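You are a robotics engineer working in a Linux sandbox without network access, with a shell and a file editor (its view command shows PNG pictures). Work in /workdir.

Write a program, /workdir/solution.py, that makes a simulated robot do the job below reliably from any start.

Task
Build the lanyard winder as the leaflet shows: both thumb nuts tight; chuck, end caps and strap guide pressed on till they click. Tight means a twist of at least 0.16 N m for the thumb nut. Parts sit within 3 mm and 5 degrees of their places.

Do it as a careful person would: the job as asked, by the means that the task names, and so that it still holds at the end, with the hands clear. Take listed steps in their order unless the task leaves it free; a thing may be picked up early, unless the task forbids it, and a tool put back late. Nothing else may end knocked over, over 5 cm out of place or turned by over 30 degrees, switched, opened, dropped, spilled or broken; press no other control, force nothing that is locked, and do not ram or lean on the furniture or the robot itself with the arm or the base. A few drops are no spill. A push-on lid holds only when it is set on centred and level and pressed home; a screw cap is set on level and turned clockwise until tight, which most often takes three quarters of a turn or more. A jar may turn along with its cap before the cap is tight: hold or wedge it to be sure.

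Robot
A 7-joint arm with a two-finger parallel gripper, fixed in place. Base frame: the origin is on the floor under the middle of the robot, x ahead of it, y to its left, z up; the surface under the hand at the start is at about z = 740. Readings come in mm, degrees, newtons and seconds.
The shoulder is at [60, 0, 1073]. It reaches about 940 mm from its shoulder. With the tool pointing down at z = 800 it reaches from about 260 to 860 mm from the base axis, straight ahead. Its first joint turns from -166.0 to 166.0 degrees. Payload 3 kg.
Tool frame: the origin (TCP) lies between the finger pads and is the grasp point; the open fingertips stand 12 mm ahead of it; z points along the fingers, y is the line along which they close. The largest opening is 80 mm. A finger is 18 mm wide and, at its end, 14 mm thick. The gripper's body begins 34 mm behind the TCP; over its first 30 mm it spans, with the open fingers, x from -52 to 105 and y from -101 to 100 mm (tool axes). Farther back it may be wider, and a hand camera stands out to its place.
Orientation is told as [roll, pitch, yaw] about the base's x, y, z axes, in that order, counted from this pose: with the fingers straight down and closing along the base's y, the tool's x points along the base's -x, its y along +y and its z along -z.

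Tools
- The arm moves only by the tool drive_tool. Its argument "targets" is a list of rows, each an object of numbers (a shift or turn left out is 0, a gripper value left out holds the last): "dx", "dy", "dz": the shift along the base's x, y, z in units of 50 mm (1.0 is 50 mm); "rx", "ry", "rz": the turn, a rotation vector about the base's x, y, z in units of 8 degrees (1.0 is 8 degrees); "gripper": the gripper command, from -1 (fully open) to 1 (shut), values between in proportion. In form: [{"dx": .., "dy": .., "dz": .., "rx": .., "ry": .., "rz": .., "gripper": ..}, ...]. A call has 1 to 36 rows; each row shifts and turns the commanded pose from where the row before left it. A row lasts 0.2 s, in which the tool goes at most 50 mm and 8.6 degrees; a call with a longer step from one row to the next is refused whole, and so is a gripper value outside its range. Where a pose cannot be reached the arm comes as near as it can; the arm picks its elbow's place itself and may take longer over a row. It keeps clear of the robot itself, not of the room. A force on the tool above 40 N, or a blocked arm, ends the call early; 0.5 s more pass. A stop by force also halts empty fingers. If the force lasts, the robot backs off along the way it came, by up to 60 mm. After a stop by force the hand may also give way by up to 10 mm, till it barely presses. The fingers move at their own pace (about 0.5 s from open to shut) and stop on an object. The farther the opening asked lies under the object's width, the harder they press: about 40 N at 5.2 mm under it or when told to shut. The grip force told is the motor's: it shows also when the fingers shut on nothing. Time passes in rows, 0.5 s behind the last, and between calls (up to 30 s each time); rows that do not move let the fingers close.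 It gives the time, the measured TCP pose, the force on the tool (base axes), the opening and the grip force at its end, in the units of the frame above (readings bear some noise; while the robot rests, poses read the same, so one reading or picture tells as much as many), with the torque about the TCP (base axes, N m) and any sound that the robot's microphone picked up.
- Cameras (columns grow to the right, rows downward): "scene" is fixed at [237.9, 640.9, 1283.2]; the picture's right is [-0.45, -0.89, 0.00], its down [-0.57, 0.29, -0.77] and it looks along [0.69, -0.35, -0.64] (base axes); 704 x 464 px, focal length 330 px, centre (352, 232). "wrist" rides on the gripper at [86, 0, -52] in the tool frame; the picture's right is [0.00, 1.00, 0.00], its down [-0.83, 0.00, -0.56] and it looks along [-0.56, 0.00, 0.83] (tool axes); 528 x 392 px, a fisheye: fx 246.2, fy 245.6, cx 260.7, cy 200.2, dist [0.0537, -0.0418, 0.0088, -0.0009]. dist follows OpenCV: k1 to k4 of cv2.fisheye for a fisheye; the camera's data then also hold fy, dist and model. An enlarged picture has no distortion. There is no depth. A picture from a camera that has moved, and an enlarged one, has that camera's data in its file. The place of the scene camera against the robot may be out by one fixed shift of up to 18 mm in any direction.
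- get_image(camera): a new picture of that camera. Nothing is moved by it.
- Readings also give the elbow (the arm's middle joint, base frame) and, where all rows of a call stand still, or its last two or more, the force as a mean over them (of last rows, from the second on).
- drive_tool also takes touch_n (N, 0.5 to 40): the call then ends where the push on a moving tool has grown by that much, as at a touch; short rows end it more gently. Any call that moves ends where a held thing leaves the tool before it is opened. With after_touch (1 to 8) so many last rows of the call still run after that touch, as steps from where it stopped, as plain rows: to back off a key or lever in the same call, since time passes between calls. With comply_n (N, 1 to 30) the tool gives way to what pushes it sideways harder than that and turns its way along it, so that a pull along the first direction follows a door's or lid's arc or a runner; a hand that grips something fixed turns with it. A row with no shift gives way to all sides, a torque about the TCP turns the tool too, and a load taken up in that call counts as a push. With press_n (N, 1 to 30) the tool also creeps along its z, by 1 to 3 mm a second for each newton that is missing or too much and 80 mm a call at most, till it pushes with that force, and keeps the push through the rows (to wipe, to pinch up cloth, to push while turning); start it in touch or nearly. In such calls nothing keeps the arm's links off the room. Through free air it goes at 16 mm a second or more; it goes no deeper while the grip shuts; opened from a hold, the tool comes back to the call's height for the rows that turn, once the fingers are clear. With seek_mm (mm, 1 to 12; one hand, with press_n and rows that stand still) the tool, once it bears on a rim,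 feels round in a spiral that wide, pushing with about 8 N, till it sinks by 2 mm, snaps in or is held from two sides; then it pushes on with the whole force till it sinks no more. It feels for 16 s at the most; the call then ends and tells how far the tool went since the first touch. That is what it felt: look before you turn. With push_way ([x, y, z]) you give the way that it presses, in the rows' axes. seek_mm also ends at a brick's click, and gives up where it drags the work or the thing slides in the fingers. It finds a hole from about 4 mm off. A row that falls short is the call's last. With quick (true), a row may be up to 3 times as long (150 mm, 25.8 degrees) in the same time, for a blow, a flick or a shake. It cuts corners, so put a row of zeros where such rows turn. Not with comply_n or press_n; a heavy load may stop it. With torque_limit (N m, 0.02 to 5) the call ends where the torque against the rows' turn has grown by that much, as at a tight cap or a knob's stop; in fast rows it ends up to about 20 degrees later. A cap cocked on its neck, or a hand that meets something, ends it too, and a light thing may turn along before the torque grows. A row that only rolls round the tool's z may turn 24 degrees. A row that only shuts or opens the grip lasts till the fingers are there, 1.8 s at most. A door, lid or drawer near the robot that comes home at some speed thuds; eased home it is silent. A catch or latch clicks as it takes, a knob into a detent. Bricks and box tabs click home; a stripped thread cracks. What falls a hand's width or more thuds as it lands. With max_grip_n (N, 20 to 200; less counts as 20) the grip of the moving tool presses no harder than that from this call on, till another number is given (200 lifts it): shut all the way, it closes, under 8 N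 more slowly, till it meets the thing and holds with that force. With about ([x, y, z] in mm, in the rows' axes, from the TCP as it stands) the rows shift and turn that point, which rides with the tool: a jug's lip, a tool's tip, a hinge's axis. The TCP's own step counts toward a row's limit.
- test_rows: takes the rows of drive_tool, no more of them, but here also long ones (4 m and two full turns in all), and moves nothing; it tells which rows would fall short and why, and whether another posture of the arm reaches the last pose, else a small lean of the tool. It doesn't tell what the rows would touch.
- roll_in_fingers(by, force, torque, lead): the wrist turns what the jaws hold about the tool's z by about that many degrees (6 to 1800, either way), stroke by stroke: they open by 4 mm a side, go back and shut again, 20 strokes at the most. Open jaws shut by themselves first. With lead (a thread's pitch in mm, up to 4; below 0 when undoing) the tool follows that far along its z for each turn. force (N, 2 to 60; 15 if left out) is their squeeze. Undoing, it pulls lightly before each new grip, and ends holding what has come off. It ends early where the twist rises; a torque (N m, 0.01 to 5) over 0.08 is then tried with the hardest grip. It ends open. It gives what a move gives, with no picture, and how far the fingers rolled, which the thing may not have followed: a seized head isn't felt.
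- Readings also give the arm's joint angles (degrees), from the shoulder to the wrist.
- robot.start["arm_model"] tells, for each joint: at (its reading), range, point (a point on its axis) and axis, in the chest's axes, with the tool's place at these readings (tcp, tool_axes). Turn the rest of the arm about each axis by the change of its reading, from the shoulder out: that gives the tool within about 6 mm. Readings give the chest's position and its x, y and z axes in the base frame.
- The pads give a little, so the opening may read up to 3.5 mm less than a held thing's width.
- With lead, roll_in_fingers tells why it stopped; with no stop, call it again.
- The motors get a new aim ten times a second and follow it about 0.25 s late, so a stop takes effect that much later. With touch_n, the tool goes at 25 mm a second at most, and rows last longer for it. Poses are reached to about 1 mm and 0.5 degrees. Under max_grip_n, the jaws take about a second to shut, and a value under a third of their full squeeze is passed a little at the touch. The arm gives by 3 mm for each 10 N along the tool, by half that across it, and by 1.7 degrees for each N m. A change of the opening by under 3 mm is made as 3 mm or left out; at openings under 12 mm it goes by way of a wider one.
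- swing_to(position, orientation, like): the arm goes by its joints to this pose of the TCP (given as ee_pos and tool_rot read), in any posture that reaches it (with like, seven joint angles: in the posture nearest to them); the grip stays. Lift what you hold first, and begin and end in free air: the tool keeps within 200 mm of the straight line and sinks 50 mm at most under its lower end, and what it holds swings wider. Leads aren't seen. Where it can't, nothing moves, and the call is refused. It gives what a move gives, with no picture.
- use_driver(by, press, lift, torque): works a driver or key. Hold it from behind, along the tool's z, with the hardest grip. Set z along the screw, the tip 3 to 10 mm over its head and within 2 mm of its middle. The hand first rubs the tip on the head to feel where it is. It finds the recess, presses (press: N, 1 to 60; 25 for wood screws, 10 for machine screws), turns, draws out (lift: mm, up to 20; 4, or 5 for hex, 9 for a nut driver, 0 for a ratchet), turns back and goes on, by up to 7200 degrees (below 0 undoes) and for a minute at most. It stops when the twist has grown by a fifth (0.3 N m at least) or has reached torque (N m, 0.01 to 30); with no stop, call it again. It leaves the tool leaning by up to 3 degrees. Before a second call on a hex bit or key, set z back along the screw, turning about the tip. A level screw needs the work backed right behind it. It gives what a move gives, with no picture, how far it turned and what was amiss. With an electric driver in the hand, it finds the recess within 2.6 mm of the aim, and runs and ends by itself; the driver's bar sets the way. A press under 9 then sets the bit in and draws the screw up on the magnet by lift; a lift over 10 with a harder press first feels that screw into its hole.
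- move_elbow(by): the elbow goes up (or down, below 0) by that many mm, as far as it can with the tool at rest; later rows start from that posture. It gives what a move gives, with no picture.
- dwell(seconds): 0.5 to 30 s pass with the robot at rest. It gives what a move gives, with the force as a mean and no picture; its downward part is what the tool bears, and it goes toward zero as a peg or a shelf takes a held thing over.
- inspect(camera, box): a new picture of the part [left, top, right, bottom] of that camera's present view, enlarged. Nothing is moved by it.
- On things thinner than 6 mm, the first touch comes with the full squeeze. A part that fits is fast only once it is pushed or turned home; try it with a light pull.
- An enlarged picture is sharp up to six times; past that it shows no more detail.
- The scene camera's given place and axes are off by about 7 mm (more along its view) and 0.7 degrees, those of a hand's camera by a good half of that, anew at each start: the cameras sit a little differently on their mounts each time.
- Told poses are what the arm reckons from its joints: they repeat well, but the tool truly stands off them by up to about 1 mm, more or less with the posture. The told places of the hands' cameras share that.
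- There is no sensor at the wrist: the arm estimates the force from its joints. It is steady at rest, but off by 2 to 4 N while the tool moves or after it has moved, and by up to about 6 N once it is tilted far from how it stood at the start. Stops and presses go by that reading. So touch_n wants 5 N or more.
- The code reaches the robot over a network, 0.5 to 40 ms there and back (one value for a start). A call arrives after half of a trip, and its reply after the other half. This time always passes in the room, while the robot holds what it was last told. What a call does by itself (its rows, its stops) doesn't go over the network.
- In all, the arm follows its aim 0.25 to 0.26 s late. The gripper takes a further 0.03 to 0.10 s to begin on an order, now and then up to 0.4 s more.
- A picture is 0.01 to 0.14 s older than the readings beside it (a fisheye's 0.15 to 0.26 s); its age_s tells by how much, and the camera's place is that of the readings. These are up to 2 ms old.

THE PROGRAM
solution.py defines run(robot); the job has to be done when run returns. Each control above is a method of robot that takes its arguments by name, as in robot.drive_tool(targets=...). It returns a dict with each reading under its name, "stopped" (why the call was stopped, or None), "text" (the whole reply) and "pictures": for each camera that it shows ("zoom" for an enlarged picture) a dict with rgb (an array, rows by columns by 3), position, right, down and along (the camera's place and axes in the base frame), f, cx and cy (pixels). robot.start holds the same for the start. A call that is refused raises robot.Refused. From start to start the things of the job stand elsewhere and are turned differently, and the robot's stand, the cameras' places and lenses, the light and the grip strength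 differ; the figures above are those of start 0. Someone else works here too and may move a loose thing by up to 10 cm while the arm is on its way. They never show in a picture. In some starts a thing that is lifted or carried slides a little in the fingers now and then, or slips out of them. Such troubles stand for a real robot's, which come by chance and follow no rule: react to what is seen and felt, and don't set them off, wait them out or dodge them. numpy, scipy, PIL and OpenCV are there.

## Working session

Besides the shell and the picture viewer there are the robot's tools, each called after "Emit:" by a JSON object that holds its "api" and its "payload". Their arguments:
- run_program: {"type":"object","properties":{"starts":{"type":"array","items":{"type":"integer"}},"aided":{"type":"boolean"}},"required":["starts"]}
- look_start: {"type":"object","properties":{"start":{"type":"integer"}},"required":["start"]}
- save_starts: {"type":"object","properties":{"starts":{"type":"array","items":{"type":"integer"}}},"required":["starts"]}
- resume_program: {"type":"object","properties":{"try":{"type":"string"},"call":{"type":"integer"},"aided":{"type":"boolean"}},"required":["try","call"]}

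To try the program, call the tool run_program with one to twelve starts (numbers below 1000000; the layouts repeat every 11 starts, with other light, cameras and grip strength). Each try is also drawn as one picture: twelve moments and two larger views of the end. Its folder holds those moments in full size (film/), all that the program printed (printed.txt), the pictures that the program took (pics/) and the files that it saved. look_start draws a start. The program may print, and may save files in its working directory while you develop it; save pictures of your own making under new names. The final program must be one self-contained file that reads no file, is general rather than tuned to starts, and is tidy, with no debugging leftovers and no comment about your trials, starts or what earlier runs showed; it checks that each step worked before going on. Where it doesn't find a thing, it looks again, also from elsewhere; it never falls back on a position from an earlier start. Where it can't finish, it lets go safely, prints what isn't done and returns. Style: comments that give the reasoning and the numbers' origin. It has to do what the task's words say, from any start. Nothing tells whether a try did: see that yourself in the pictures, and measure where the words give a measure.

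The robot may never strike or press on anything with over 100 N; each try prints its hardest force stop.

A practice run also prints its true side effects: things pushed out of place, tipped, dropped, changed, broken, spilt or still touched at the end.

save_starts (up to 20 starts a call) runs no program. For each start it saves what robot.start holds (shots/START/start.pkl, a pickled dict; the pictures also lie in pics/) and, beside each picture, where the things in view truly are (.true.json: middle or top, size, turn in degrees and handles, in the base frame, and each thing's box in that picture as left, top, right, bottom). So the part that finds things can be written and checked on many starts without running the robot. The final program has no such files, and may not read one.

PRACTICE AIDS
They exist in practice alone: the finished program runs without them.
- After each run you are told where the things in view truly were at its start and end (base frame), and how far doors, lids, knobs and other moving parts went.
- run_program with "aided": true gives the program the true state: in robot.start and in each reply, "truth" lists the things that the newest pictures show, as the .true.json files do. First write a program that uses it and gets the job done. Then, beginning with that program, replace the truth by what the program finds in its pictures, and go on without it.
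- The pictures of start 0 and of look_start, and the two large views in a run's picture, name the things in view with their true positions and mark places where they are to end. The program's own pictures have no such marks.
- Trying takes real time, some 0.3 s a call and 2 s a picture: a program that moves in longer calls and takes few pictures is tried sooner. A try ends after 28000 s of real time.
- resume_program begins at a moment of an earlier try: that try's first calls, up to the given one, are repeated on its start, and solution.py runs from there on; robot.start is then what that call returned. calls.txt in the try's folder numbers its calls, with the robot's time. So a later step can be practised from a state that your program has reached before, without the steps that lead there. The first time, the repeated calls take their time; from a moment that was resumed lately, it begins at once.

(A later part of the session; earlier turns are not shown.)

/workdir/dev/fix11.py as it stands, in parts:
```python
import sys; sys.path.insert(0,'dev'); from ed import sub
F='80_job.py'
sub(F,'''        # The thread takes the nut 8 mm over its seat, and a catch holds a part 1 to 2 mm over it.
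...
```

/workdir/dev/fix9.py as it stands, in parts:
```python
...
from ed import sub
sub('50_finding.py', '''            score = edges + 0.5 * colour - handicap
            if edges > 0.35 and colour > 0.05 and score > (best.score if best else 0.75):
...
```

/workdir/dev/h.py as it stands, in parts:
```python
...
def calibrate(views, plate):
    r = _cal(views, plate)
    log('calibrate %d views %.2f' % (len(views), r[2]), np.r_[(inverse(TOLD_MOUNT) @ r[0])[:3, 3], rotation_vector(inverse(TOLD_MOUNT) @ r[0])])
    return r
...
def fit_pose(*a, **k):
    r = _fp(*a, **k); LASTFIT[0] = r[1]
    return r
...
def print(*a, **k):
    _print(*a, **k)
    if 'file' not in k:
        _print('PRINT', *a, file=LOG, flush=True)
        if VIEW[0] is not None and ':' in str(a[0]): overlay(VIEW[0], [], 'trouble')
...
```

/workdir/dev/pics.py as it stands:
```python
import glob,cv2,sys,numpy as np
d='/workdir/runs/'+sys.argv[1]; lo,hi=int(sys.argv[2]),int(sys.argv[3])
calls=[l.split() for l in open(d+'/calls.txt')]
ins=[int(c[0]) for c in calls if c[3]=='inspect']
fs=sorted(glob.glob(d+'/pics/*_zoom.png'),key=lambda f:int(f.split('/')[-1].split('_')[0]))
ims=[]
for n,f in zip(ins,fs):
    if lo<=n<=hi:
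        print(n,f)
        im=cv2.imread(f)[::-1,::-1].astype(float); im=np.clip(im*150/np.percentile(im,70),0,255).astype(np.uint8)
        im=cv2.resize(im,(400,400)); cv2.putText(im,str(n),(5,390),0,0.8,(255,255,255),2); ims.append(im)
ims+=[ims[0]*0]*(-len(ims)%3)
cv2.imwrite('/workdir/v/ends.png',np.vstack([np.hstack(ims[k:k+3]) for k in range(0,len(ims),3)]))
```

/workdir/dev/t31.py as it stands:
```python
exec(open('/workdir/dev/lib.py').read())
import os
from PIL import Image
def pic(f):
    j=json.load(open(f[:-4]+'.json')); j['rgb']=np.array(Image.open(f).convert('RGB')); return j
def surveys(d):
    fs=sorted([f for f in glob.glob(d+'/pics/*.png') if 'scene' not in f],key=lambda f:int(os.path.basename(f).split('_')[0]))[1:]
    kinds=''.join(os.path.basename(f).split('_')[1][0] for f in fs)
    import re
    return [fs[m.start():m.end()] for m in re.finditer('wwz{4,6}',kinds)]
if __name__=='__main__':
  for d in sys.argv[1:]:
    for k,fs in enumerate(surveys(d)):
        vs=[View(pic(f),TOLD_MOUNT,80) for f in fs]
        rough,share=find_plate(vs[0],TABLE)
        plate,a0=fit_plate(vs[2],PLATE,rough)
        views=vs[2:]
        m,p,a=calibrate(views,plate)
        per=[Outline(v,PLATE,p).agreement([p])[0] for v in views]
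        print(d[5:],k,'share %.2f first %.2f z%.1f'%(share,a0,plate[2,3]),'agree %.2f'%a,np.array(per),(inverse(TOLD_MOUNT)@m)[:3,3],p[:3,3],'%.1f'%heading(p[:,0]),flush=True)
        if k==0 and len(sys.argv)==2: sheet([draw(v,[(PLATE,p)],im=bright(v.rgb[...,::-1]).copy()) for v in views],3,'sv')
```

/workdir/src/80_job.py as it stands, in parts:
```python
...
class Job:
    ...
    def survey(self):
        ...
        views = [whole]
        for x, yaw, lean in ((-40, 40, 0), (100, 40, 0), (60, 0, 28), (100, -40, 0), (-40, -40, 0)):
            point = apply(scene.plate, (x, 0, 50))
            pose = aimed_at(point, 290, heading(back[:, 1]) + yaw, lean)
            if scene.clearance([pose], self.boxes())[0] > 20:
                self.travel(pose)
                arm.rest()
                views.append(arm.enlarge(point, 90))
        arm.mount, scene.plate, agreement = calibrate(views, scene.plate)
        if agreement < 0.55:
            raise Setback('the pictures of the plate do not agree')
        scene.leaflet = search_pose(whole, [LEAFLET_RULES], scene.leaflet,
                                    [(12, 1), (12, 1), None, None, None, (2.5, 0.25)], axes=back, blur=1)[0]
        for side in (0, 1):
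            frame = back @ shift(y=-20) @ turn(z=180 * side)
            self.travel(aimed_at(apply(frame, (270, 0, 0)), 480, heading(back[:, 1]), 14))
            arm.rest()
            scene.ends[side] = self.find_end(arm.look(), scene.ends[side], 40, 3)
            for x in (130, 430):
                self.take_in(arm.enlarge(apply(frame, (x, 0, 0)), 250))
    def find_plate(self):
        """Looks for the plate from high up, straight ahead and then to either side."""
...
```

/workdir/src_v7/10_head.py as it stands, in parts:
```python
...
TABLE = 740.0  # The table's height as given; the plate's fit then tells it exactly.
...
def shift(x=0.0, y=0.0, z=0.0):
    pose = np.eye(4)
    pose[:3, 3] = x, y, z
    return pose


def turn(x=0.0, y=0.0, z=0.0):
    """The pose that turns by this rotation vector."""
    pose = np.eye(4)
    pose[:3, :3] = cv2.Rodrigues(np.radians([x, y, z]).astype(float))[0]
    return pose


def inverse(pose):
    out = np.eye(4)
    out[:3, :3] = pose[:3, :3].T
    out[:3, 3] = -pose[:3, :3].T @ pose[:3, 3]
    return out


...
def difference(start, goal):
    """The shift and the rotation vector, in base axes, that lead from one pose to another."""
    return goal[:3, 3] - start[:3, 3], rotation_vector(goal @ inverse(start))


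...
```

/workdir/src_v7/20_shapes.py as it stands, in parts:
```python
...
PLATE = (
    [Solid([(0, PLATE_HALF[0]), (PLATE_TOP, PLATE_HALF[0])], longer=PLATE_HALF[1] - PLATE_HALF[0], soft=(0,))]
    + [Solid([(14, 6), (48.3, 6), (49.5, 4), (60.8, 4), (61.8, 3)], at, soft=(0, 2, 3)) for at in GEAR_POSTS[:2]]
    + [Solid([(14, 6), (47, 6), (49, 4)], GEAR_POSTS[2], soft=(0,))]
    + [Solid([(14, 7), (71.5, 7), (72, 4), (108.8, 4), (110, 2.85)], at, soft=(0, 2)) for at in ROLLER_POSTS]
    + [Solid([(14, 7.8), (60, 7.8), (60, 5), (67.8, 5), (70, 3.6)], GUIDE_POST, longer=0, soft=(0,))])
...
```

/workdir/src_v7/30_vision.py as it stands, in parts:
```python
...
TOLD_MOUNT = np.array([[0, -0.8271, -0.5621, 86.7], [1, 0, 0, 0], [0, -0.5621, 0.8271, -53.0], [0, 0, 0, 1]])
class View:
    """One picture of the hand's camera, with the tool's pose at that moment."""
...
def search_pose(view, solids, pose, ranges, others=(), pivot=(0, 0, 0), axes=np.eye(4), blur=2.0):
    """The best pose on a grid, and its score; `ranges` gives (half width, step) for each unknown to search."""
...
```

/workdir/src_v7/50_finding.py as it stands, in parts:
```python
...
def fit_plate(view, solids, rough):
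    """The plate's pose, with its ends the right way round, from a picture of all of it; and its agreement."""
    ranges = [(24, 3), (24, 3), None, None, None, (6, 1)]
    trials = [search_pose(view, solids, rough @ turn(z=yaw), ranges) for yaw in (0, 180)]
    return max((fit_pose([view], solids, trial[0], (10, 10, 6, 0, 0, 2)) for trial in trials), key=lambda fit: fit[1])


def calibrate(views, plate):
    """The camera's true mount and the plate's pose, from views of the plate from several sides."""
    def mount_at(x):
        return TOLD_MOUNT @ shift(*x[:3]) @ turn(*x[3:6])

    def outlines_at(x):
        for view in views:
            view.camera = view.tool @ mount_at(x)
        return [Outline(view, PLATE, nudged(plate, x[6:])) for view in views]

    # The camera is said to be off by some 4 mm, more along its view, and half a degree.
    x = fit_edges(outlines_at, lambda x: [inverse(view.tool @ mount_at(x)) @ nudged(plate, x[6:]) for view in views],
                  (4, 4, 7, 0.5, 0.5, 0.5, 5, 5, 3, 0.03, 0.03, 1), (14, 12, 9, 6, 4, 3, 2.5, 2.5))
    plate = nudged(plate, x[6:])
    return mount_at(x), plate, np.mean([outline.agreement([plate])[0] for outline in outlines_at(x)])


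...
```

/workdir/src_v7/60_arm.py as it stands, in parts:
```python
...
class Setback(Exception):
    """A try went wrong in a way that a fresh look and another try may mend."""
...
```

View /workdir/v/sv.png

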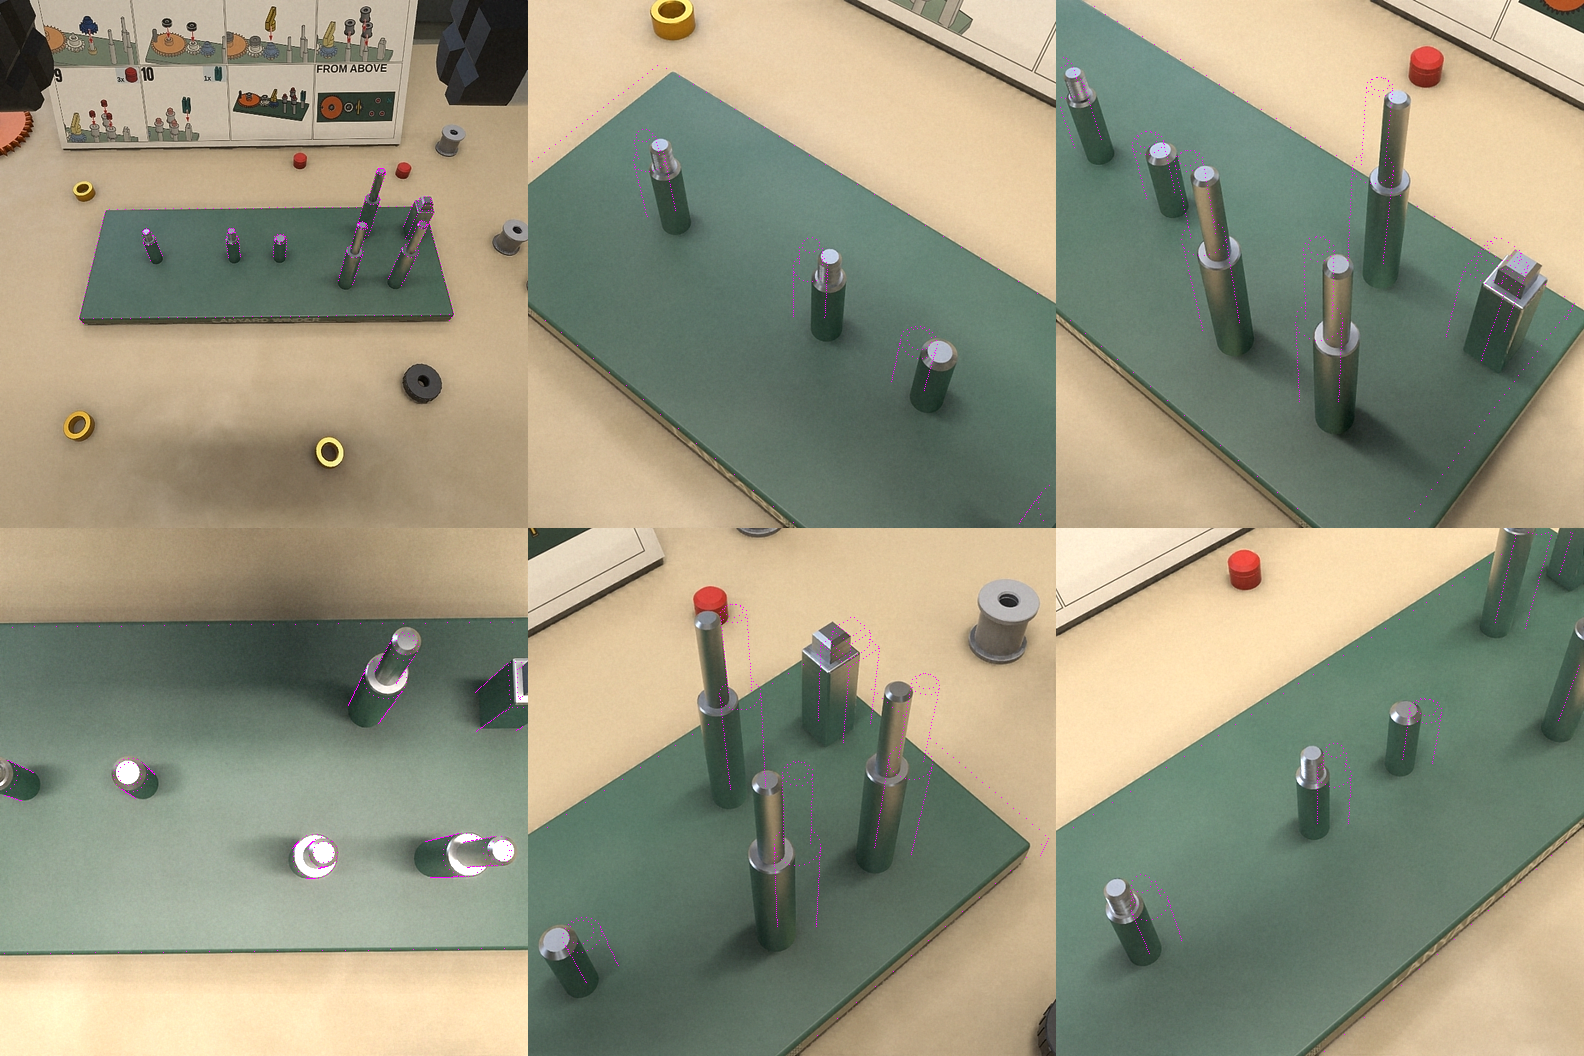

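```bash
cd /workdir && cat > dev/fix12.py <<'EOF'
import sys; sys.path.insert(0,'dev'); from ed import sub
sub('50_finding.py','''def calibrate(views, plate):
    """The camera's true mount and the plate's pose, from views of the plate from several sides."""
    def mount_at(x):
        return TOLD_MOUNT @ shift(*x[:3]) @ turn(*x[3:6])
''','''def calibrate_roughly(views, mount, plate):
    """The camera's mount and the plate's pose, shifted so that the plate keeps its place from view to view.

    A camera that sits 10 mm off moves the edges by some 30 pixels, which is more than a fit can follow.
    """
    terms, moves = [], []
    for view in views:
        seen = search_pose(view, PLATE, plate, [(30, 1)] * 2 + [None] * 4, blur=3)[0]
        seen = fit_pose([view], PLATE, seen, (10, 10, 10, 0, 0, 1))[0]
        terms.append(np.c_[np.eye(3), -view.camera[:3, :3]])
        moves.append(difference(plate, seen)[0])
    shifts = np.linalg.lstsq(np.vstack(terms), np.hstack(moves), rcond=None)[0]
    return mount @ shift(*shifts[3:]), shift(*shifts[:3]) @ plate


def calibrate(views, mount, plate):
    """The camera's true mount and the plate's pose, from views of the plate from several sides."""
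    mount, plate = calibrate_roughly(views, mount, plate)

    def mount_at(x):
        return mount @ shift(*x[:3]) @ turn(*x[3:6])
''')
sub('80_job.py','''        arm.mount, scene.plate, agreement = calibrate(views, scene.plate)
        if agreement < 0.55:
            raise Setback('the pictures of the plate do not agree')
''','''        mount, plate, agreement = calibrate(views, arm.mount, scene.plate)
        if agreement < 0.55:
            raise Setback('the pictures of the plate do not agree')
        arm.mount, scene.plate = mount, plate
''')
EOF
python dev/fix12.py; sed -i 's/^def calibrate(views, plate):/def calibrate(views, mount, plate):/; s/r = _cal(views, plate)/r = _cal(views, mount, plate)/' dev/h.py
cat > dev/t32.py <<'EOF'
import sys; A=sys.argv[1:]; sys.argv=sys.argv[:1]
exec(open('/workdir/dev/t31.py').read())
for d in A:
    rng=np.random.default_rng(int(d[-3:])); fs=surveys(d)[0]; out=[]
    for k in range(4):
        if k==0: M=TOLD_MOUNT
        else:
            u=rng.normal(size=3); M=m0@shift(*u/np.linalg.norm(u)*(12+3*k))@turn(*rng.normal(size=3)*0.6)
        vs=[View(pic(f),M,80) for f in fs]
        rough,share=find_plate(vs[0],TABLE)
        plate,a0=fit_plate(vs[2],PLATE,rough)
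        views=vs[2:]; t=time.time()
        mr=calibrate_roughly(views,M,plate)[0]; t=time.time()-t
        m,p,a=calibrate(views,M,plate)
        if k==0: m0=m; out.append('%s z%.1f t%.1f'%((inverse(TOLD_MOUNT)@m)[:3,3],p[2,3],t))
        out.append('%.2f r%.1f e%.1f%s'%(a,np.linalg.norm(mr[:3,3]-m0[:3,3]),np.linalg.norm(m[:3,3]-m0[:3,3]),' BAD'*bool(a<0.7)))
    print(d[5:],len(views),' | '.join(out),flush=True)
EOF
nproc; ls -d runs/039* runs/040* runs/043* | OMP_NUM_THREADS=1 timeout 560 xargs -P 4 -n 3 python dev/t32.py | sort
```

```text
2
039_start200 6 [ 1.66 -5.    4.81] z738.9 t2.7 | 0.81 r2.1 e0.0 | 0.81 r4.1 e0.0 | 0.80 r4.2 e0.0 | 0.81 r6.7 e0.1
039_start201 6 [2.13 1.33 8.98] z739.9 t3.0 | 0.80 r1.7 e0.0 | 0.80 r7.0 e0.1 | 0.80 r2.8 e0.0 | 0.79 r7.3 e0.1
039_start202 6 [-1.56 -0.25 -1.7 ] z739.2 t3.1 | 0.81 r1.8 e0.0 | 0.80 r4.7 e0.1 | 0.80 r5.1 e0.1 | 0.80 r5.5 e0.1
039_start203 6 [1.8  2.83 3.46] z739.7 t3.2 | 0.82 r1.0 e0.0 | 0.83 r7.4 e0.1 | 0.81 r3.2 e0.0 | 0.82 r8.2 e0.1
039_start204 6 [ 2.3  -1.8   7.36] z739.5 t3.1 | 0.79 r2.2 e0.0 | 0.79 r4.1 e0.0 | 0.79 r5.3 e0.0 | 0.79 r6.9 e0.1
039_start205 6 [ 1.41 -0.09 -2.28] z739.7 t3.3 | 0.81 r2.7 e0.0 | 0.81 r2.3 e0.1 | 0.81 r4.2 e0.1 | 0.81 r3.6 e0.1
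039_start206 6 [1.95 0.4  0.78] z739.8 t3.0 | 0.79 r1.9 e0.0 | 0.79 r2.0 e0.0 | 0.79 r4.5 e0.1 | 0.79 r7.3 e0.1
039_start207 6 [-1.77 -7.42  4.17] z738.6 t3.2 | 0.80 r2.4 e0.0 | 0.80 r4.3 e0.1 | 0.79 r9.0 e0.1 | 0.79 r3.2 e0.1
039_start208 6 [-0.72 -1.52  7.25] z740.0 t3.1 | 0.82 r2.2 e0.0 | 0.82 r3.6 e0.1 | 0.82 r7.2 e0.0 | 0.82 r6.0 e0.1
039_start209 6 [0.73 1.22 2.48] z740.0 t3.3 | 0.78 r1.5 e0.0 | 0.78 r3.1 e0.1 | 0.78 r6.0 e0.1 | 0.78 r3.5 e0.1
039_start210 6 [ 1.25 -0.65  9.24] z739.9 t3.1 | 0.77 r0.8 e0.0 | 0.78 r3.6 e0.1 | 0.78 r5.5 e0.0 | 0.77 r6.8 e0.1
039_start211 6 [-2.17  0.58  0.5 ] z740.0 t3.0 | 0.80 r0.3 e0.0 | 0.80 r3.5 e0.0 | 0.80 r1.8 e0.0 | 0.80 r1.3 e0.0
040_start212 6 [-9.49 -2.36  2.94] z739.7 t3.3 | 0.80 r2.1 e0.0 | 0.80 r4.7 e0.1 | 0.80 r6.4 e0.1 | 0.80 r2.7 e0.1
040_start213 6 [-3.34 -0.29 10.12] z739.9 t3.0 | 0.81 r2.5 e0.0 | 0.80 r3.4 e0.0 | 0.80 r5.1 e0.0 | 0.81 r6.4 e0.1
040_start214 6 [-4.4   0.42  0.85] z739.6 t2.9 | 0.83 r0.9 e0.0 | 0.82 r2.3 e0.0 | 0.83 r3.0 e0.0 | 0.82 r9.3 e0.1
040_start215 6 [-1.91 -2.56  4.19] z740.2 t3.3 | 0.77 r1.8 e0.0 | 0.77 r5.1 e0.0 | 0.77 r4.7 e0.0 | 0.77 r5.9 e0.1
040_start216 6 [ 2.74 -1.6  -5.96] z739.8 t3.1 | 0.80 r2.3 e0.0 | 0.80 r4.6 e0.0 | 0.80 r8.4 e0.1 | 0.80 r0.8 e0.0
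040_start217 6 [-1.55  0.19  3.28] z739.7 t3.2 | 0.81 r0.7 e0.0 | 0.81 r5.7 e0.0 | 0.81 r3.4 e0.0 | 0.81 r4.4 e0.0
040_start218 6 [ 0.87 -2.96  7.09] z740.7 t3.2 | 0.79 r0.3 e0.0 | 0.79 r0.8 e0.0 | 0.79 r4.0 e0.1 | 0.79 r1.7 e0.0
040_start219 6 [ 2.74 -3.47  6.97] z739.8 t2.9 | 0.79 r1.3 e0.0 | 0.79 r10.3 e0.1 | 0.79 r5.2 e0.0 | 0.79 r2.7 e0.0
040_start220 6 [  0.2   -1.52 -12.25] z739.7 t3.1 | 0.82 r1.1 e0.0 | 0.82 r6.9 e0.1 | 0.82 r3.4 e0.0 | 0.82 r7.3 e0.1
040_start221 6 [-2.49 -2.61  8.17] z739.2 t3.2 | 0.79 r1.4 e0.0 | 0.79 r3.9 e0.0 | 0.79 r1.3 e0.0 | 0.79 r1.6 e0.0
040_start222 6 [0.31 1.79 9.65] z739.9 t2.3 | 0.81 r2.9 e0.0 | 0.80 r5.1 e0.1 | 0.81 r2.7 e0.1 | 0.81 r11.3 e0.1
040_start223 6 [-6.42 -0.24 -2.4 ] z739.8 t3.0 | 0.79 r2.0 e0.0 | 0.79 r3.5 e0.0 | 0.79 r1.2 e0.0 | 0.79 r4.5 e0.1
043_start224 6 [0.41 0.28 2.45] z739.4 t3.1 | 0.82 r0.8 e0.0 | 0.82 r5.4 e0.1 | 0.82 r6.9 e0.1 | 0.82 r6.1 e0.1
043_start225 6 [ 3.71 -1.61  0.53] z739.6 t2.6 | 0.81 r2.3 e0.0 | 0.81 r3.6 e0.0 | 0.81 r2.8 e0.0 | 0.81 r4.1 e0.1
043_start226 6 [-0.62 -0.18  2.2 ] z740.2 t2.9 | 0.81 r2.2 e0.0 | 0.81 r5.1 e0.1 | 0.81 r2.4 e0.0 | 0.81 r0.3 e0.0
043_start227 6 [-4.08 -2.21  2.62] z740.6 t3.2 | 0.80 r3.1 e0.0 | 0.80 r7.2 e0.1 | 0.80 r1.1 e0.0 | 0.80 r6.6 e0.0
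043_start228 6 [-0.84 -2.02 -4.43] z739.8 t3.2 | 0.81 r0.8 e0.0 | 0.81 r6.7 e0.0 | 0.81 r5.9 e0.1 | 0.81 r9.1 e0.1
043_start229 6 [ 3.24 -2.9   5.09] z740.0 t3.0 | 0.81 r1.6 e0.0 | 0.82 r2.8 e0.0 | 0.81 r5.4 e0.1 | 0.81 r8.7 e0.1
043_start230 6 [-0.88  4.42 -1.35] z740.5 t3.1 | 0.81 r1.1 e0.0 | 0.81 r4.6 e0.1 | 0.81 r8.9 e0.1 | 0.81 r6.8 e0.1
043_start231 6 [ 1.38 -4.15 -3.14] z740.0 t3.1 | 0.79 r1.5 e0.0 | 0.79 r3.0 e0.0 | 0.79 r5.1 e0.0 | 0.79 r2.4 e0.0
043_start232 6 [-0.47 -3.72  6.56] z740.0 t3.0 | 0.82 r2.9 e0.0 | 0.82 r7.1 e0.1 | 0.82 r3.6 e0.0 | 0.82 r8.2 e0.1
043_start233 6 [-1.85  2.22 -8.87] z740.7 t3.1 | 0.79 r0.5 e0.0 | 0.79 r4.0 e0.0 | 0.79 r5.4 e0.1 | 0.79 r4.7 e0.0
043_start234 6 [-2.97  4.28 -3.91] z739.9 t2.9 | 0.80 r1.4 e0.0 | 0.80 r1.8 e0.0 | 0.80 r9.9 e0.1 | 0.80 r2.3 e0.0
043_start235 6 [-4.14  7.17 12.52] z739.5 t3.0 | 0.78 r2.4 e0.0 | 0.78 r6.8 e0.0 | 0.78 r5.2 e0.1 | 0.78 r4.5 e0.0
```

```bash
cd /workdir && python - <<'EOF'
import sys; sys.path.insert(0,'dev'); from ed import sub
sub('50_finding.py','''    shifts = np.linalg.lstsq(np.vstack(terms), np.hstack(moves), rcond=None)[0]
''','''    # The cut-off leaves out a direction that the views are too much alike to tell.
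    shifts = np.linalg.lstsq(np.vstack(terms), np.hstack(moves), rcond=0.02)[0]
''')
EOF
python dev/t32.py runs/043_start235 runs/040_start222; python dev/pics.py 043_start233 112 140
```

```text
043_start235 6 [-4.14  7.17 12.52] z739.5 t1.5 | 0.78 r2.4 e0.0 | 0.78 r6.8 e0.0 | 0.78 r5.2 e0.1 | 0.78 r4.5 e0.0
040_start222 6 [0.31 1.79 9.65] z739.9 t1.5 | 0.81 r2.9 e0.0 | 0.80 r5.1 e0.1 | 0.81 r2.7 e0.1 | 0.81 r11.3 e0.1
114 /workdir/runs/043_start233/pics/136_zoom.png
117 /workdir/runs/043_start233/pics/140_zoom.png
120 /workdir/runs/043_start233/pics/143_zoom.png
124 /workdir/runs/043_start233/pics/148_zoom.png
128 /workdir/runs/043_start233/pics/152_zoom.png
133 /workdir/runs/043_start233/pics/158_zoom.png
136 /workdir/runs/043_start233/pics/162_zoom.png
139 /workdir/runs/043_start233/pics/165_zoom.png
```

View /workdir/v/ends.png

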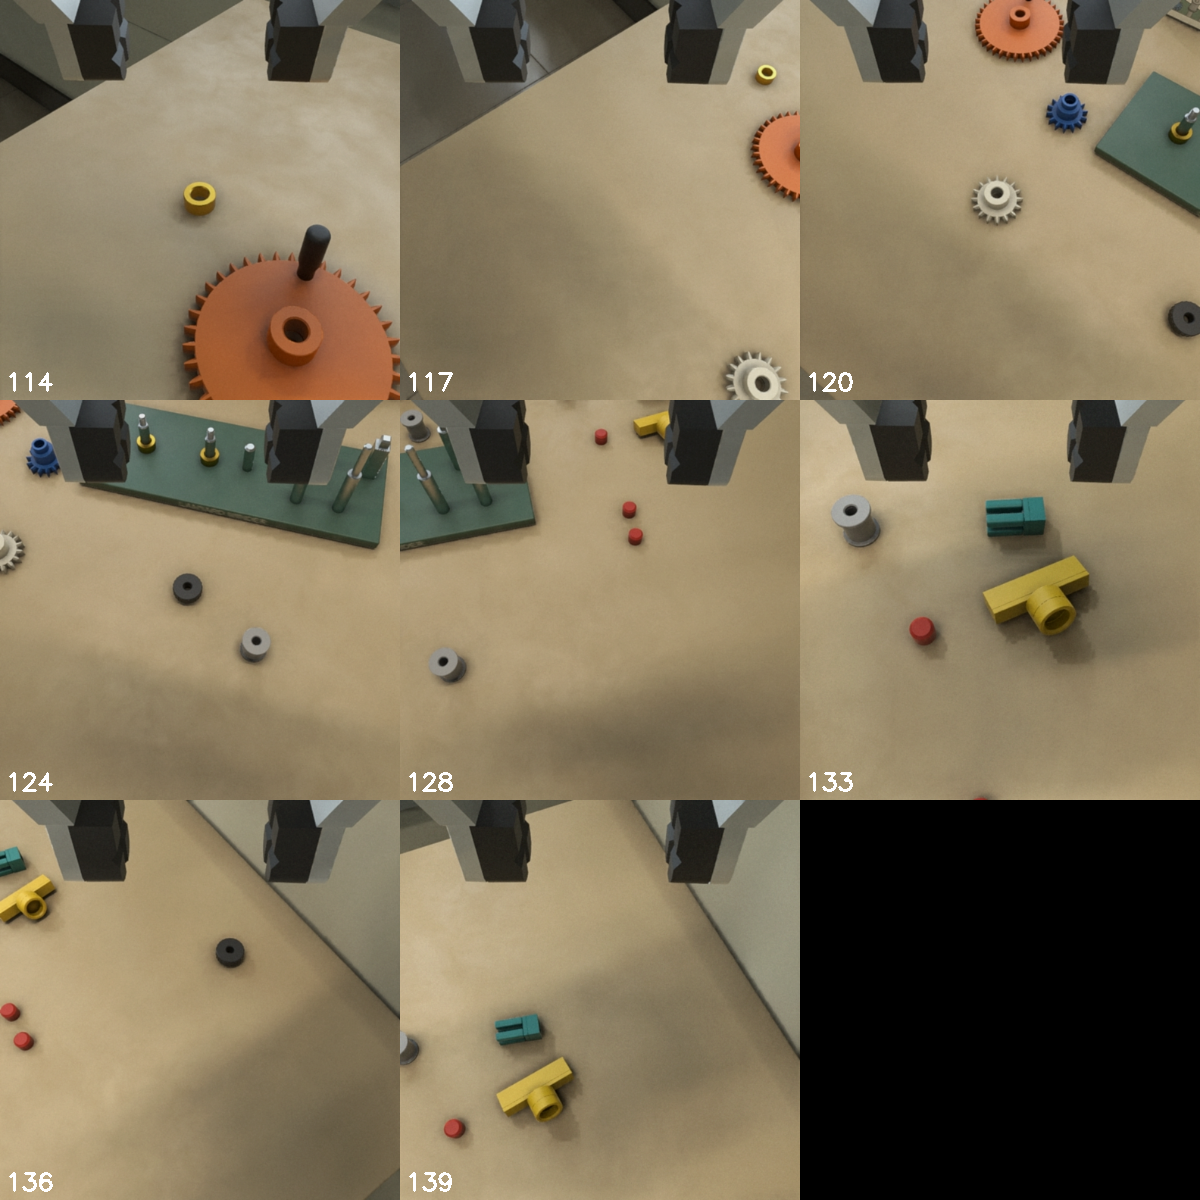

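```bash
cd /workdir && sed -n 1,98p src/40_scene.py; grep -n "def plan_to_drag" -A48 src/70_plans.py
```

```text
# ---------------------------------------------------------------- the arm's body

# Link lengths read off robot.start['arm_model']: shoulder to elbow, elbow to wrist, the wrist's offset
# from the tool's axis and that point's height over the TCP. The forearm's axis passes 12.1 degrees
# outside the elbow.
UPPER_ARM, FOREARM, WRIST_OFFSET, TOOL_LENGTH, FOREARM_SKEW = 326.6, 392.8, 88.0, 207.0, math.radians(12.1)

# The hand as boxes (x, y and z ranges in the tool frame), from the sizes given and from pictures of it: its
# body in three steps, the flange and the plug beside it, the block on its back, the camera and its bracket.
HAND = np.array([[(-21, 21), (-101, 101), (-60, -34)], [(-27, 27), (-103, 103), (-80, -60)],
                 [(-33, 33), (-104, 104), (-104, -80)], [(-46, 46), (-46, 46), (-160, -98)],
                 [(-24, 24), (40, 116), (-140, -70)], [(-52, -20), (-19, 19), (-78, -44)],
                 [(72, 110), (-18, 18), (-88, -48)], [(30, 92), (-8, 8), (-118, -70)]], float)


def unit(vectors):
    return vectors / np.maximum(np.linalg.norm(vectors, axis=-1, keepdims=True), 1e-9)


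def dot(a, b):
    return (a * b).sum(-1)


class Posture:
    """How the arm stands, with its elbow up, for each of some tool poses.

    The last joint turns 164 degrees either way from -45. A pose to work at keeps 16 degrees of that in hand,
    so that the poses which are passed on the way there (`passing`) still have 6.
    """

    def __init__(self, poses, shoulder, passing=False):
        across, closing, way, tcp = (poses[:, :3, k] for k in range(4))
        up = np.array([0, 0, 1.0])
        knuckle = tcp - TOOL_LENGTH * way
        offset = unit(knuckle - shoulder - way * dot(knuckle - shoulder, way)[:, None])
        # The wrist's offset lies in one plane with the forearm, which in turn depends on the wrist.
        for _ in range(14):
            wrist = knuckle - WRIST_OFFSET * offset
            span = np.linalg.norm(wrist - shoulder, axis=1)
            out = unit((wrist - shoulder) * [1, 1, 0])
            cosine = (FOREARM ** 2 + span ** 2 - UPPER_ARM ** 2) / (2 * FOREARM * span)
            slope = np.arcsin((shoulder[2] - wrist[:, 2]) / span) + np.arccos(np.clip(cosine, -1, 1))
            forearm = out * np.cos(slope + FOREARM_SKEW)[:, None] - up * np.sin(slope + FOREARM_SKEW)[:, None]
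            offset = unit(offset + 0.7 * (forearm - way * dot(forearm, way)[:, None]))
        self.elbow = wrist - FOREARM * (out * np.cos(slope)[:, None] - up * np.sin(slope)[:, None])
        left, hinge = np.cross(up, out), np.cross(way, offset)
        self.last_joint = wrap(np.degrees(np.arctan2(dot(offset, closing), -dot(offset, across))) + 45) - 45
        bend = np.degrees(np.arctan2(dot(forearm, offset), dot(forearm, way)))
        roll = np.degrees(np.arccos(np.clip(dot(-hinge, left), -1, 1)))
        # With the wrist nearly straight, or rolled past its side, the arm's control flips the forearm over.
        self.easy = ((span < UPPER_ARM + FOREARM - 1.5) & (span > 260) & (bend > 14) & (bend < 160)
                     & (roll < 95) & (abs(self.last_joint + 45) < 148 + 10 * passing))
        self.strain = (abs(self.last_joint + 20) / 40 + roll / 30 + np.maximum(45 - bend, 0) / 5
                       + np.maximum(span - 680, 0) / 7)
        # Balls round the wrist, the forearm (which bulges to the left) and the elbow.
        balls = [(knuckle + 35 * way, 56), (knuckle - 35 * way, 58), (wrist, 66), (wrist - 70 * hinge, 66),
                 (self.elbow + 60 * left, 85), (self.elbow - 60 * left, 85)]
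        balls += [(wrist - 60 * hinge - 90 * forearm, 62), (wrist - 40 * hinge - 180 * forearm, 70),
                  (wrist - 270 * forearm, 75)]
        self.centres = np.stack([ball[0] for ball in balls], 1)
        self.radii = np.array([ball[1] for ball in balls], float)


def box_corners(boxes):
    return np.array([list(itertools.product(*box)) for box in boxes])


HAND_CORNERS = box_corners(HAND)


def hand_boxes(opening, narrowest=None):
    """The two pads, the rest of the fingers and the hand, for all openings from `narrowest` on."""
    inner, outer = (opening if narrowest is None else narrowest) / 2, opening / 2
    fingers = [[(-9, 9), sorted((side * (inner + back), side * (outer + thick))), heights]
               for heights, back, thick in (((-7, 12.2), 0, 14.5), ((-16, -7), 6, 21), ((-34, -16), 10, 28))
               for side in (-1, 1)]
    return np.concatenate([fingers, HAND])


# ---------------------------------------------------------------- what stands where


class Part:
    """A part as it was seen. If it is `askew`, it may lean on something or lie on top of it."""

    def __init__(self, kind, pose, score=0.0, askew=False):
        self.kind, self.score = kind, score
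        self.put(pose, askew)

    def put(self, pose, askew=False):
        self.pose, self.middle, self.askew = pose, apply(pose, self.kind.middle), askew
        self.upright = tilt_of(pose) < 20 or self.kind is CRANK
        heights = apply(pose, self.kind.hull)[:, 2]
        self.bottom, self.top = heights.min(), heights.max()


286:def plan_to_drag(scene, part):
287-    """For a part that no grasp gets at: a pose with the shut fingers on its top, and a shift toward room; or None."""
288-    cloud = apply(part.pose, part.kind.cloud)
289-    top = part.middle.copy() if part.upright else apply(part.pose, (0, 0, SIDE_HOLDS[part.kind][0]))
290-    top[2] = cloud[np.linalg.norm((cloud - top)[:, :2], axis=1) < 15, 2].max()
291-    inward, touches = unit((scene.shoulder - top) * [1, 1, 0]), []
292-    points = [top, top + min(part.kind.radius / 3, 10) * inward]
293-    if part.kind is CRANK:
294-        # At the end of the arm's reach, the near rim of its disc may be all that can be touched.
295-        points += [apply(part.pose, (0, 0, 10)) + apply(turn(z=side), 49 * inward) for side in (0, -30, 30)]
296-    attitudes_of_hand = itertools.product(range(0, 360, 12), range(-48, 49, 12), (0, -12, 12, -24, 24))
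297-    for point, (yaw, lean, roll) in itertools.product(points, attitudes_of_hand):
298-        tool = tool_pose(point, yaw, lean) @ turn(x=roll)
299-        # The lowest edge or corner of the fingertips, 18 x 28 mm, is what touches.
300-        touches.append(Grasp(tool @ shift(*np.sign(tool[2, :2].round(2)) * (9, 14), -12.2), 0, 0))
301-        touches[-1].cost = 3 * math.dist(point, top) + abs(roll)
302-    touches = roomy(scene, part, touches)[:40]
303-    shifts = np.array([turn(z=way)[:3, 0] * length for way in range(0, 360, 15) for length in (35, 70)])
304-    others = scene.obstacles(part)[0]
305-    others = others[(others[:, 2] > part.bottom + 2) & (np.linalg.norm(others - top, axis=1) < 170)]
306-    others = np.vstack([others, scene.shoulder])
307-
308-    def gap(step):
309-        return min(cdist(cloud + step, others).min(), 7)
310-
311-    for step in shifts[np.argsort(rate_places(scene, part, scene.surface_under(top) + shifts)[1])]:
312-        way = np.linspace(0, step, 8)[1:]
313-        if min(map(gap, way)) > gap(0) - 1:
314-            for touch in touches:
315-                if scene.clearance([shift(*x) @ touch.tool for x in way], hand_boxes(0), part).min() >= LEAST_GAP:
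316-                    return touch, step
317-    return None
318-
319-
320-def route(scene, start, goal, boxes):
321-    """Legs from one pose to another as (end, row length in mm), as low and direct as leaves room; or None."""
322-    hub = apply(scene.plate, (0, -60, 0))
323-    ends = np.minimum(scene.clearance([start, goal], boxes, passing=True), 15)
324-    ends[ends == -99] = 0
325-    tried = {}
326-
327-    def pace(first, last):
328-        """The row length for a leg, or 0: 15 mm of room are asked for, except over and near an end that has less."""
329-        key = np.round([first, last], 2).tobytes()
330-        if key not in tried:
331-            poses = np.array(glide(first, last, scene.shoulder, 16))
332-            gaps = scene.clearance(poses, boxes, passing=True)
333-            away = np.array([np.linalg.norm((poses - end)[:, :2, 3], axis=1) for end in (start, goal)])
334-            at_ends = np.maximum(0.8 * ends - 1, ends - 2.5)
```

```bash
cd /workdir && grep -n "^def \|^class \|^[A-Z_]* = " src/70_plans.py; grep -n "^class Grasp" -A14 src/70_plans.py; grep -n "^def hover_over" -A36 src/70_plans.py; sed -n 127,165p src/40_scene.py; sed -n 334,383p src/70_plans.py; cat dev/r2.py; cat dev/t8.py
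```

```text
8:HOLDS = {BUSH: (16.0, 22), CRANK: (24.0, 25.8), WHITE: (24.0, 25.8), BLUE: (24.0, 25.8), NUT: (17.0, 29.5),
12:SIDE_HOLDS = {BUSH: (5.5, 22, 40), WHITE: (5, 53, 45), BLUE: (5, 47, 40), NUT: (9, 29.5, 34), CHUCK: (33, 70, 13),
14:LEAST_GAP = 2.5  # Poses are reached to 1 mm, and things are found to about as much.
15:PUSH_FITS = (CHUCK, CAP, GUIDE)
21:class Step:
30:STEPS = (
41:class Grasp:
54:def clear_of(tool, floor, opening):
60:def boxes_round(kind, pose):
67:def gripped(part, tool):
75:def hover_over(part, grasp):
80:def seat_yaws(scene, step):
94:def cramp(gap):
99:def best_seat(scene, step, in_hand, opening):
111:def best_turn(scene, step, tool, boxes, sweep=0):
120:def roomy(scene, part, grasps):
141:def grasps_of(part, leans, rolls=(0,), play=14, pitch=10, anyhow=False):
174:def plan_to_fit(scene, part, step):
186:def rate_places(scene, part, places):
199:def free_places(scene, part):
210:def grounded(part, spin):
216:def swung(part, tool, angle):
221:def settled(part):
228:def turn_overs(part):
248:def plan_to_set_down(scene, part, grasps, goes_on):
263:def plan(scene, part, step, depth=2):
286:def plan_to_drag(scene, part):
320:def route(scene, start, goal, boxes):
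369:def aimed_at(point, distance, yaw, lean):
375:def viewpoints(scene, point, distance, boxes, variant=0):
41:class Grasp:
42-    """A way to take a part: the tool's pose, the part's width there and the opening to come in with.
43-
44-    If the part is only to be set down elsewhere, `drop` is its pose as it is let go and `rest` its pose
45-    after that, `lack` degrees further on.
46-    """
47-
48-    def __init__(self, tool, width, opening):
49-        self.tool, self.width, self.opening = tool, width, opening
50-        self.drop = self.rest = None
51-        self.cost = self.lack = 0.0
52-
53-
54-def clear_of(tool, floor, opening):
55-    """The tool's pose, raised as far as the fingertips need to stay 1.5 mm over a floor."""
75:def hover_over(part, grasp):
76-    """The pose over a grasp from which the part is looked at: the fingertips are 12 mm above it."""
77-    return clear_of(grasp.tool, part.top + 12, grasp.opening)
78-
79-
80-def seat_yaws(scene, step):
81-    """The turns against the plate in which a part may sit: as the leaflet shows, and gears in mesh."""
82-    kind = step.kind
83-    if not kind.period:
84-        return np.arange(0, 360, 10.0)
85-    first = 0.0
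86-    if kind in (WHITE, BLUE):
87-        # The gears stand in a row along x: where the last one has a tooth, this one needs a gap.
88-        last = next(part for part in reversed(scene.mounted) if part.kind.teeth)
89-        teeth = heading((inverse(scene.plate) @ last.pose)[:, 0]) * last.kind.teeth.count
90-        first = 180 + (180 - wrap(teeth)) / kind.teeth.count
91-    return first + np.arange(round(360 / kind.period)) * kind.period
92-
93-
94-def cramp(gap):
95-    """What a narrow gap counts against a plan; 14 mm are plenty."""
96-    return 2 * (14 - np.minimum(gap, 14))
97-
98-
99-def best_seat(scene, step, in_hand, opening):
100-    """The seat that suits hand and arm best for a part held at `in_hand`, and its cost; None if there is none."""
101-    seats = np.array([scene.plate @ shift(*step.post, step.foot) @ turn(z=yaw) for yaw in seat_yaws(scene, step)])
102-    tools = seats @ inverse(in_hand)
103-    boxes = hand_boxes(opening, HOLDS[step.kind][1])
104-    boxes[:2, 2, 1] -= 8  # The fingertips are meant to end close over the plate, the gears or a roller.
105-    gaps = np.minimum(*(scene.clearance(raised(tools, rise), boxes, step.post)
106-                        for rise in (0, step.rise + 14)))
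107-    costs = np.where(gaps < LEAST_GAP, np.inf, cramp(gaps) + Posture(tools, scene.shoulder).strain)
108-    return (seats[costs.argmin()] if costs.min() < np.inf else None), costs.min()
109-
110-
111-def best_turn(scene, step, tool, boxes, sweep=0):
    def obstacles(self, without=None):
        """Points to keep clear of, and their thickness, leaving out the part or post that is aimed at."""
        clouds = [apply(self.plate, PLATE_CLOUD)]
        clouds += [apply(part.pose, part.kind.cloud) for part in self.mounted + self.loose if part is not without]
        points = np.vstack(clouds)
        if isinstance(without, tuple):
            points = points[np.linalg.norm(apply(inverse(self.plate), points)[:, :2] - without, axis=1) > 16]
        elif without is not None and without.kind is CRANK:
            points = np.vstack([points, apply(without.pose, HANDLE.cloud())])
        # The leaflet's points are 10 mm apart and 3 mm behind its face, and count as 5.5 mm thick.
        return (np.vstack([points, apply(self.leaflet, LEAFLET_CLOUD)]),
                np.r_[np.zeros(len(points)), np.full(len(LEAFLET_CLOUD), 5.5)])

    def clearance(self, poses, boxes, without=None, passing=False):
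        """For each tool pose the least gap that hand and arm leave, up to 25 mm; -99 if it is awkward."""
        poses, enough = np.asarray(poses), 25.0
        posture = Posture(poses, self.shoulder, passing)
        points, thickness = self.obstacles(without)
        middles, halves = boxes.mean(2), np.ptp(boxes, axis=2) / 2
        corners = box_corners(boxes)
        low, high = boxes[..., 0].min(0) - enough - 10, boxes[..., 1].max(0) + enough + 10
        gaps = np.full(len(poses), -99.0)
        for i in np.flatnonzero(posture.easy):
            hand, balls = apply(poses[i], corners), posture.centres[i]
            # A wall may stand at either end of the table, and its foot is found to about 10 mm.
            # The pads' height over the table is set with each grasp, so they are left out here.
            gap = min(enough, hand[2:, :, 2].min() - self.table, self.within_ends(hand).min() - 10,
                      (np.minimum(balls[:, 2] - self.table, self.within_ends(balls) - 10) - posture.radii).min())
            if gap > 0:
                local = apply(inverse(poses[i]), points)
                near = np.all((local > low) & (local < high), 1)
                if near.any():
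                    beyond = np.maximum(abs(local[near, None] - middles) - halves, 0)
                    gap = min(gap, (np.sqrt(dot(beyond, beyond).min(1)) - thickness[near]).min())
                high_up = points[:, 2] > (balls[:, 2] - posture.radii).min() - enough
                if high_up.any():
                    gap = min(gap, (cdist(points[high_up], balls) - posture.radii - thickness[high_up, None]).min())
            gaps[i] = gap
        return gaps
            at_ends = np.maximum(0.8 * ends - 1, ends - 2.5)
            wanted = np.minimum(15, (at_ends[:, None] + 0.03 * np.maximum(away - 50, 0)).min(0))
            # However tight an end is, only a way straight up or down may graze anything.
            if not np.allclose(raised(first, (last - first)[2, 3]), last, atol=0.01):
                wanted = np.maximum(wanted, LEAST_GAP)
            # An awkward posture at the start must not keep the arm from leaving it.
            leaving = (gaps == -99) & (np.linalg.norm((poses - start)[:, :3, 3], axis=1) < 60)
            tried[key] = 0 if np.any((gaps < wanted) & ~leaving) else float(np.clip(4 + 2 * gaps.min(), 12, 45))
        return tried[key]

    def way_out(pose, height, share, climb):
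        """Up by `climb` at most, or back along the fingers, then up to `height`, drawn in by a share and righted."""
        first = raised(pose, np.clip(scene.table + height - pose[2, 3], 0, climb)) if climb else pose @ shift(z=-130)
        tilt, yaw = tilt_and_yaw(pose, scene.shoulder)
        point = first[:3, 3] + share * (hub - first[:3, 3])
        point[2] = max(scene.table + height, first[2, 3])
        return [first, shift(*point) @ turn(*tilt * max(0, 1 - 2 * share)) @ turn(z=yaw) @ DOWN]

    def detour(way):
        return way[0] + sum(200 * share - climb / 10 for share, climb in way[1:])

    # The heights range from just over the loose parts to over the leaflet.
    exits = [(0, 400), (0.15, 400), (0.5, 400), (0.15, 15), (0.5, 15), (0, 0), (0.5, 0)]
    for height, out, back in sorted(itertools.product((95, 130, 165, 225, 315), exits, exits), key=detour):
        stops = [start]
        for pose in (*way_out(start, height, *out), *way_out(goal, height, *back)[::-1], goal):
            if not np.allclose(pose, stops[-1], atol=0.01):
                stops.append(pose)
        legs = list(zip(stops, stops[1:]))
        # The legs at the ends are shared by many ways, so they are tried first.
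        if all(pace(*leg) for leg in legs[:2] + legs[::-1]):
            return [(last, pace(first, last)) for first, last in legs]
    return None


def aimed_at(point, distance, yaw, lean):
    """The tool's pose at which the camera looks at a point from this far."""
    pose = tool_pose((0, 0, 0), yaw, lean)
    return moved_to(pose, point - apply(pose @ TOLD_MOUNT, (0, 0, distance)))


def viewpoints(scene, point, distance, boxes, variant=0):
    """Poses with room to spare from which the camera sees a point past the leaflet; `variant` varies the side."""
    bearing = heading(point - scene.shoulder) + (0, 40, -40)[variant % 3]
    leaflet = apply(scene.leaflet, LEAFLET_CLOUD)
    for farther, lean, yaw in itertools.product((1, 1.3, 1.6), (10, -8, -25), (0, 30, -30, 60, -60)):
        pose = aimed_at(point, farther * distance, bearing + yaw, lean)
        eye = (pose @ TOLD_MOUNT)[:3, 3]
        if scene.clearance([pose], boxes)[0] > 20 and cdist(np.linspace(point, eye, 20)[2:], leaflet).min() > 22:
            yield pose
def run(robot):
    f = min(('/workdir/runs/035_start114/s_drop4.pkl', '/workdir/runs/035_start116/s_drop4.pkl'),
            key=lambda f: np.abs(pickle.load(open(f, 'rb'))['shoulder'][2] - robot.start['chest position'][2]))
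    f = WHICH
    job = begin(robot, f)
    step = STEPS[4]; job.held = None
    try:
        job.recover()
        job.persist(step.name, partial(job.fit, step)); print('OK')
    except Exception: print(traceback.format_exc())
exec(open('dev/lib.py').read())
POOL={k:[] for k in KINDS}
for S in range(11,22):
    sc,M=scene_of(S)
    for k,T in truth_parts(truth(S)): POOL[k].append(apply(inverse(sc.plate),apply(T,k.middle))[:2])
def layout(seed):
    rng=np.random.default_rng(seed); sc,M=scene_of(11+seed%11); o,_=scene_of(11+int(rng.integers(11)))
    sc.leaflet=sc.plate@inverse(o.plate)@o.leaflet
    leaf=apply(sc.leaflet,LEAFLET_CLOUD)[:,:2]; P=[]
    for k in KINDS:
        for _ in range(sum(s.kind is k for s in STEPS)):
            while 1:
                uv=POOL[k][rng.integers(len(POOL[k]))]+rng.uniform(-60,60,2)
                p=Part(k,k.resting(apply(sc.plate,(*uv,0)),rng.uniform(0,360),k.lying if k in(CHUCK,GUIDE) else 0),1.2); c=apply(p.pose,k.cloud)
                r=np.linalg.norm((p.middle-sc.shoulder)[:2])
                if 360<r<895 and sc.off_plate(c).min()>18 and cdist(c[:,:2],leaf).min()>22 and all(cdist(c[:,:2],q).min()>18 for q in P) and abs(uv[0])<545: break
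            P.append(c[:,:2]); sc.loose.append(p)
    return sc,rng
def work(sc,step,here):
    """plans one step; gives the text of what is odd, and the hand's pose"""
    txt=''; passed=[]
    def go(goal,boxes,tag):
        nonlocal here,txt
        r=route(sc,here,goal,boxes)
        if r is None: txt+=' <NOROUTE %s>'%tag; return False
        here=goal; return True
    ps=sorted([p for p in sc.loose if p.kind is step.kind],key=lambda p:np.linalg.norm(p.middle-here[:3,3])); part=ps[0]
    for n in range(8):
        uv=apply(inverse(sc.plate),part.middle).round()
        if not any(route(sc,here,vp,hand_boxes(40)) and go(vp,hand_boxes(40),'view') for vp in viewpoints(sc,part.middle,286,hand_boxes(40))): txt+=' <NOVIEW %s>'%uv
        t=time.time(); g=plan(sc,part,step); dt=time.time()-t
        if dt>6: txt+=' %.0fs'%dt
        if g is None:
            t=time.time(); d=plan_to_drag(sc,part)
            if d:
                g,x=d; txt+=' drag(r%.0f t%.0f c%.0f %s %.0fs)'%(np.linalg.norm((part.middle-sc.shoulder)[:2]),180-tilt_of(g.tool),g.cost,(inverse(sc.plate)[:3,:3]@x)[:2].round(),time.time()-t)
                if not go(hover_over(part,g),hand_boxes(0),'hover'): sc.shunned.append(g.tool); continue
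                part.put(shift(*x)@part.pose); here=shift(*x)@here; continue
            passed.append(part); rest=[p for p in ps if p not in passed]
            if rest: part=rest[0]; txt+=' pass'; continue
            txt+=' FAIL %s r=%.0f t%.0f'%(uv,np.linalg.norm((part.middle-sc.shoulder)[:2]),tilt_of(part.pose)); break
        if not go(hover_over(part,g),hand_boxes(g.opening),'hover'): sc.shunned.append(g.tool); continue
        sc.shunned.clear()
        ih=gripped(part,g.tool); hb=np.concatenate([hand_boxes(g.width),boxes_round(part.kind,ih)])
        sc.loose.remove(part); here=raised(hover_over(part,g),10)
        if g.drop is None:
            seat,c=best_seat(sc,step,ih,g.width+8)
            if seat is None: txt+=' <NOSEAT>'; sc.loose.append(part); break
            go(raised(seat,step.rise+14)@inverse(ih),hb,'seat'); sc.mounted.append(Part(step.kind,seat))
            here=raised(here,max(step.entry,step.foot+step.kind.height)+sc.table+28-here[2,3]); return txt,here
        go(raised(g.drop,30)@inverse(ih),hb,'drop'); sc.loose.append(part); part.put(g.rest)
        here=raised(here,max(part.top+28-here[2,3],-10))
    else: txt+=' LOOP'
    sc.loose.remove(part); sc.mounted.append(Part(step.kind,sc.plate@shift(*step.post,step.foot)))
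    return txt,here
if __name__=='__main__':
  for seed in eval(sys.argv[1]):
    sc,rng=layout(seed); here=tool_pose((420,0,1100),0); line=''; T0=time.time()
    for i,step in enumerate(STEPS):
        txt,here=work(sc,step,here)
        if txt: line+=' %d %s:%s;'%(i,step.kind.name,txt)
    print(seed,line,'%.0fs'%(time.time()-T0),flush=True)
```

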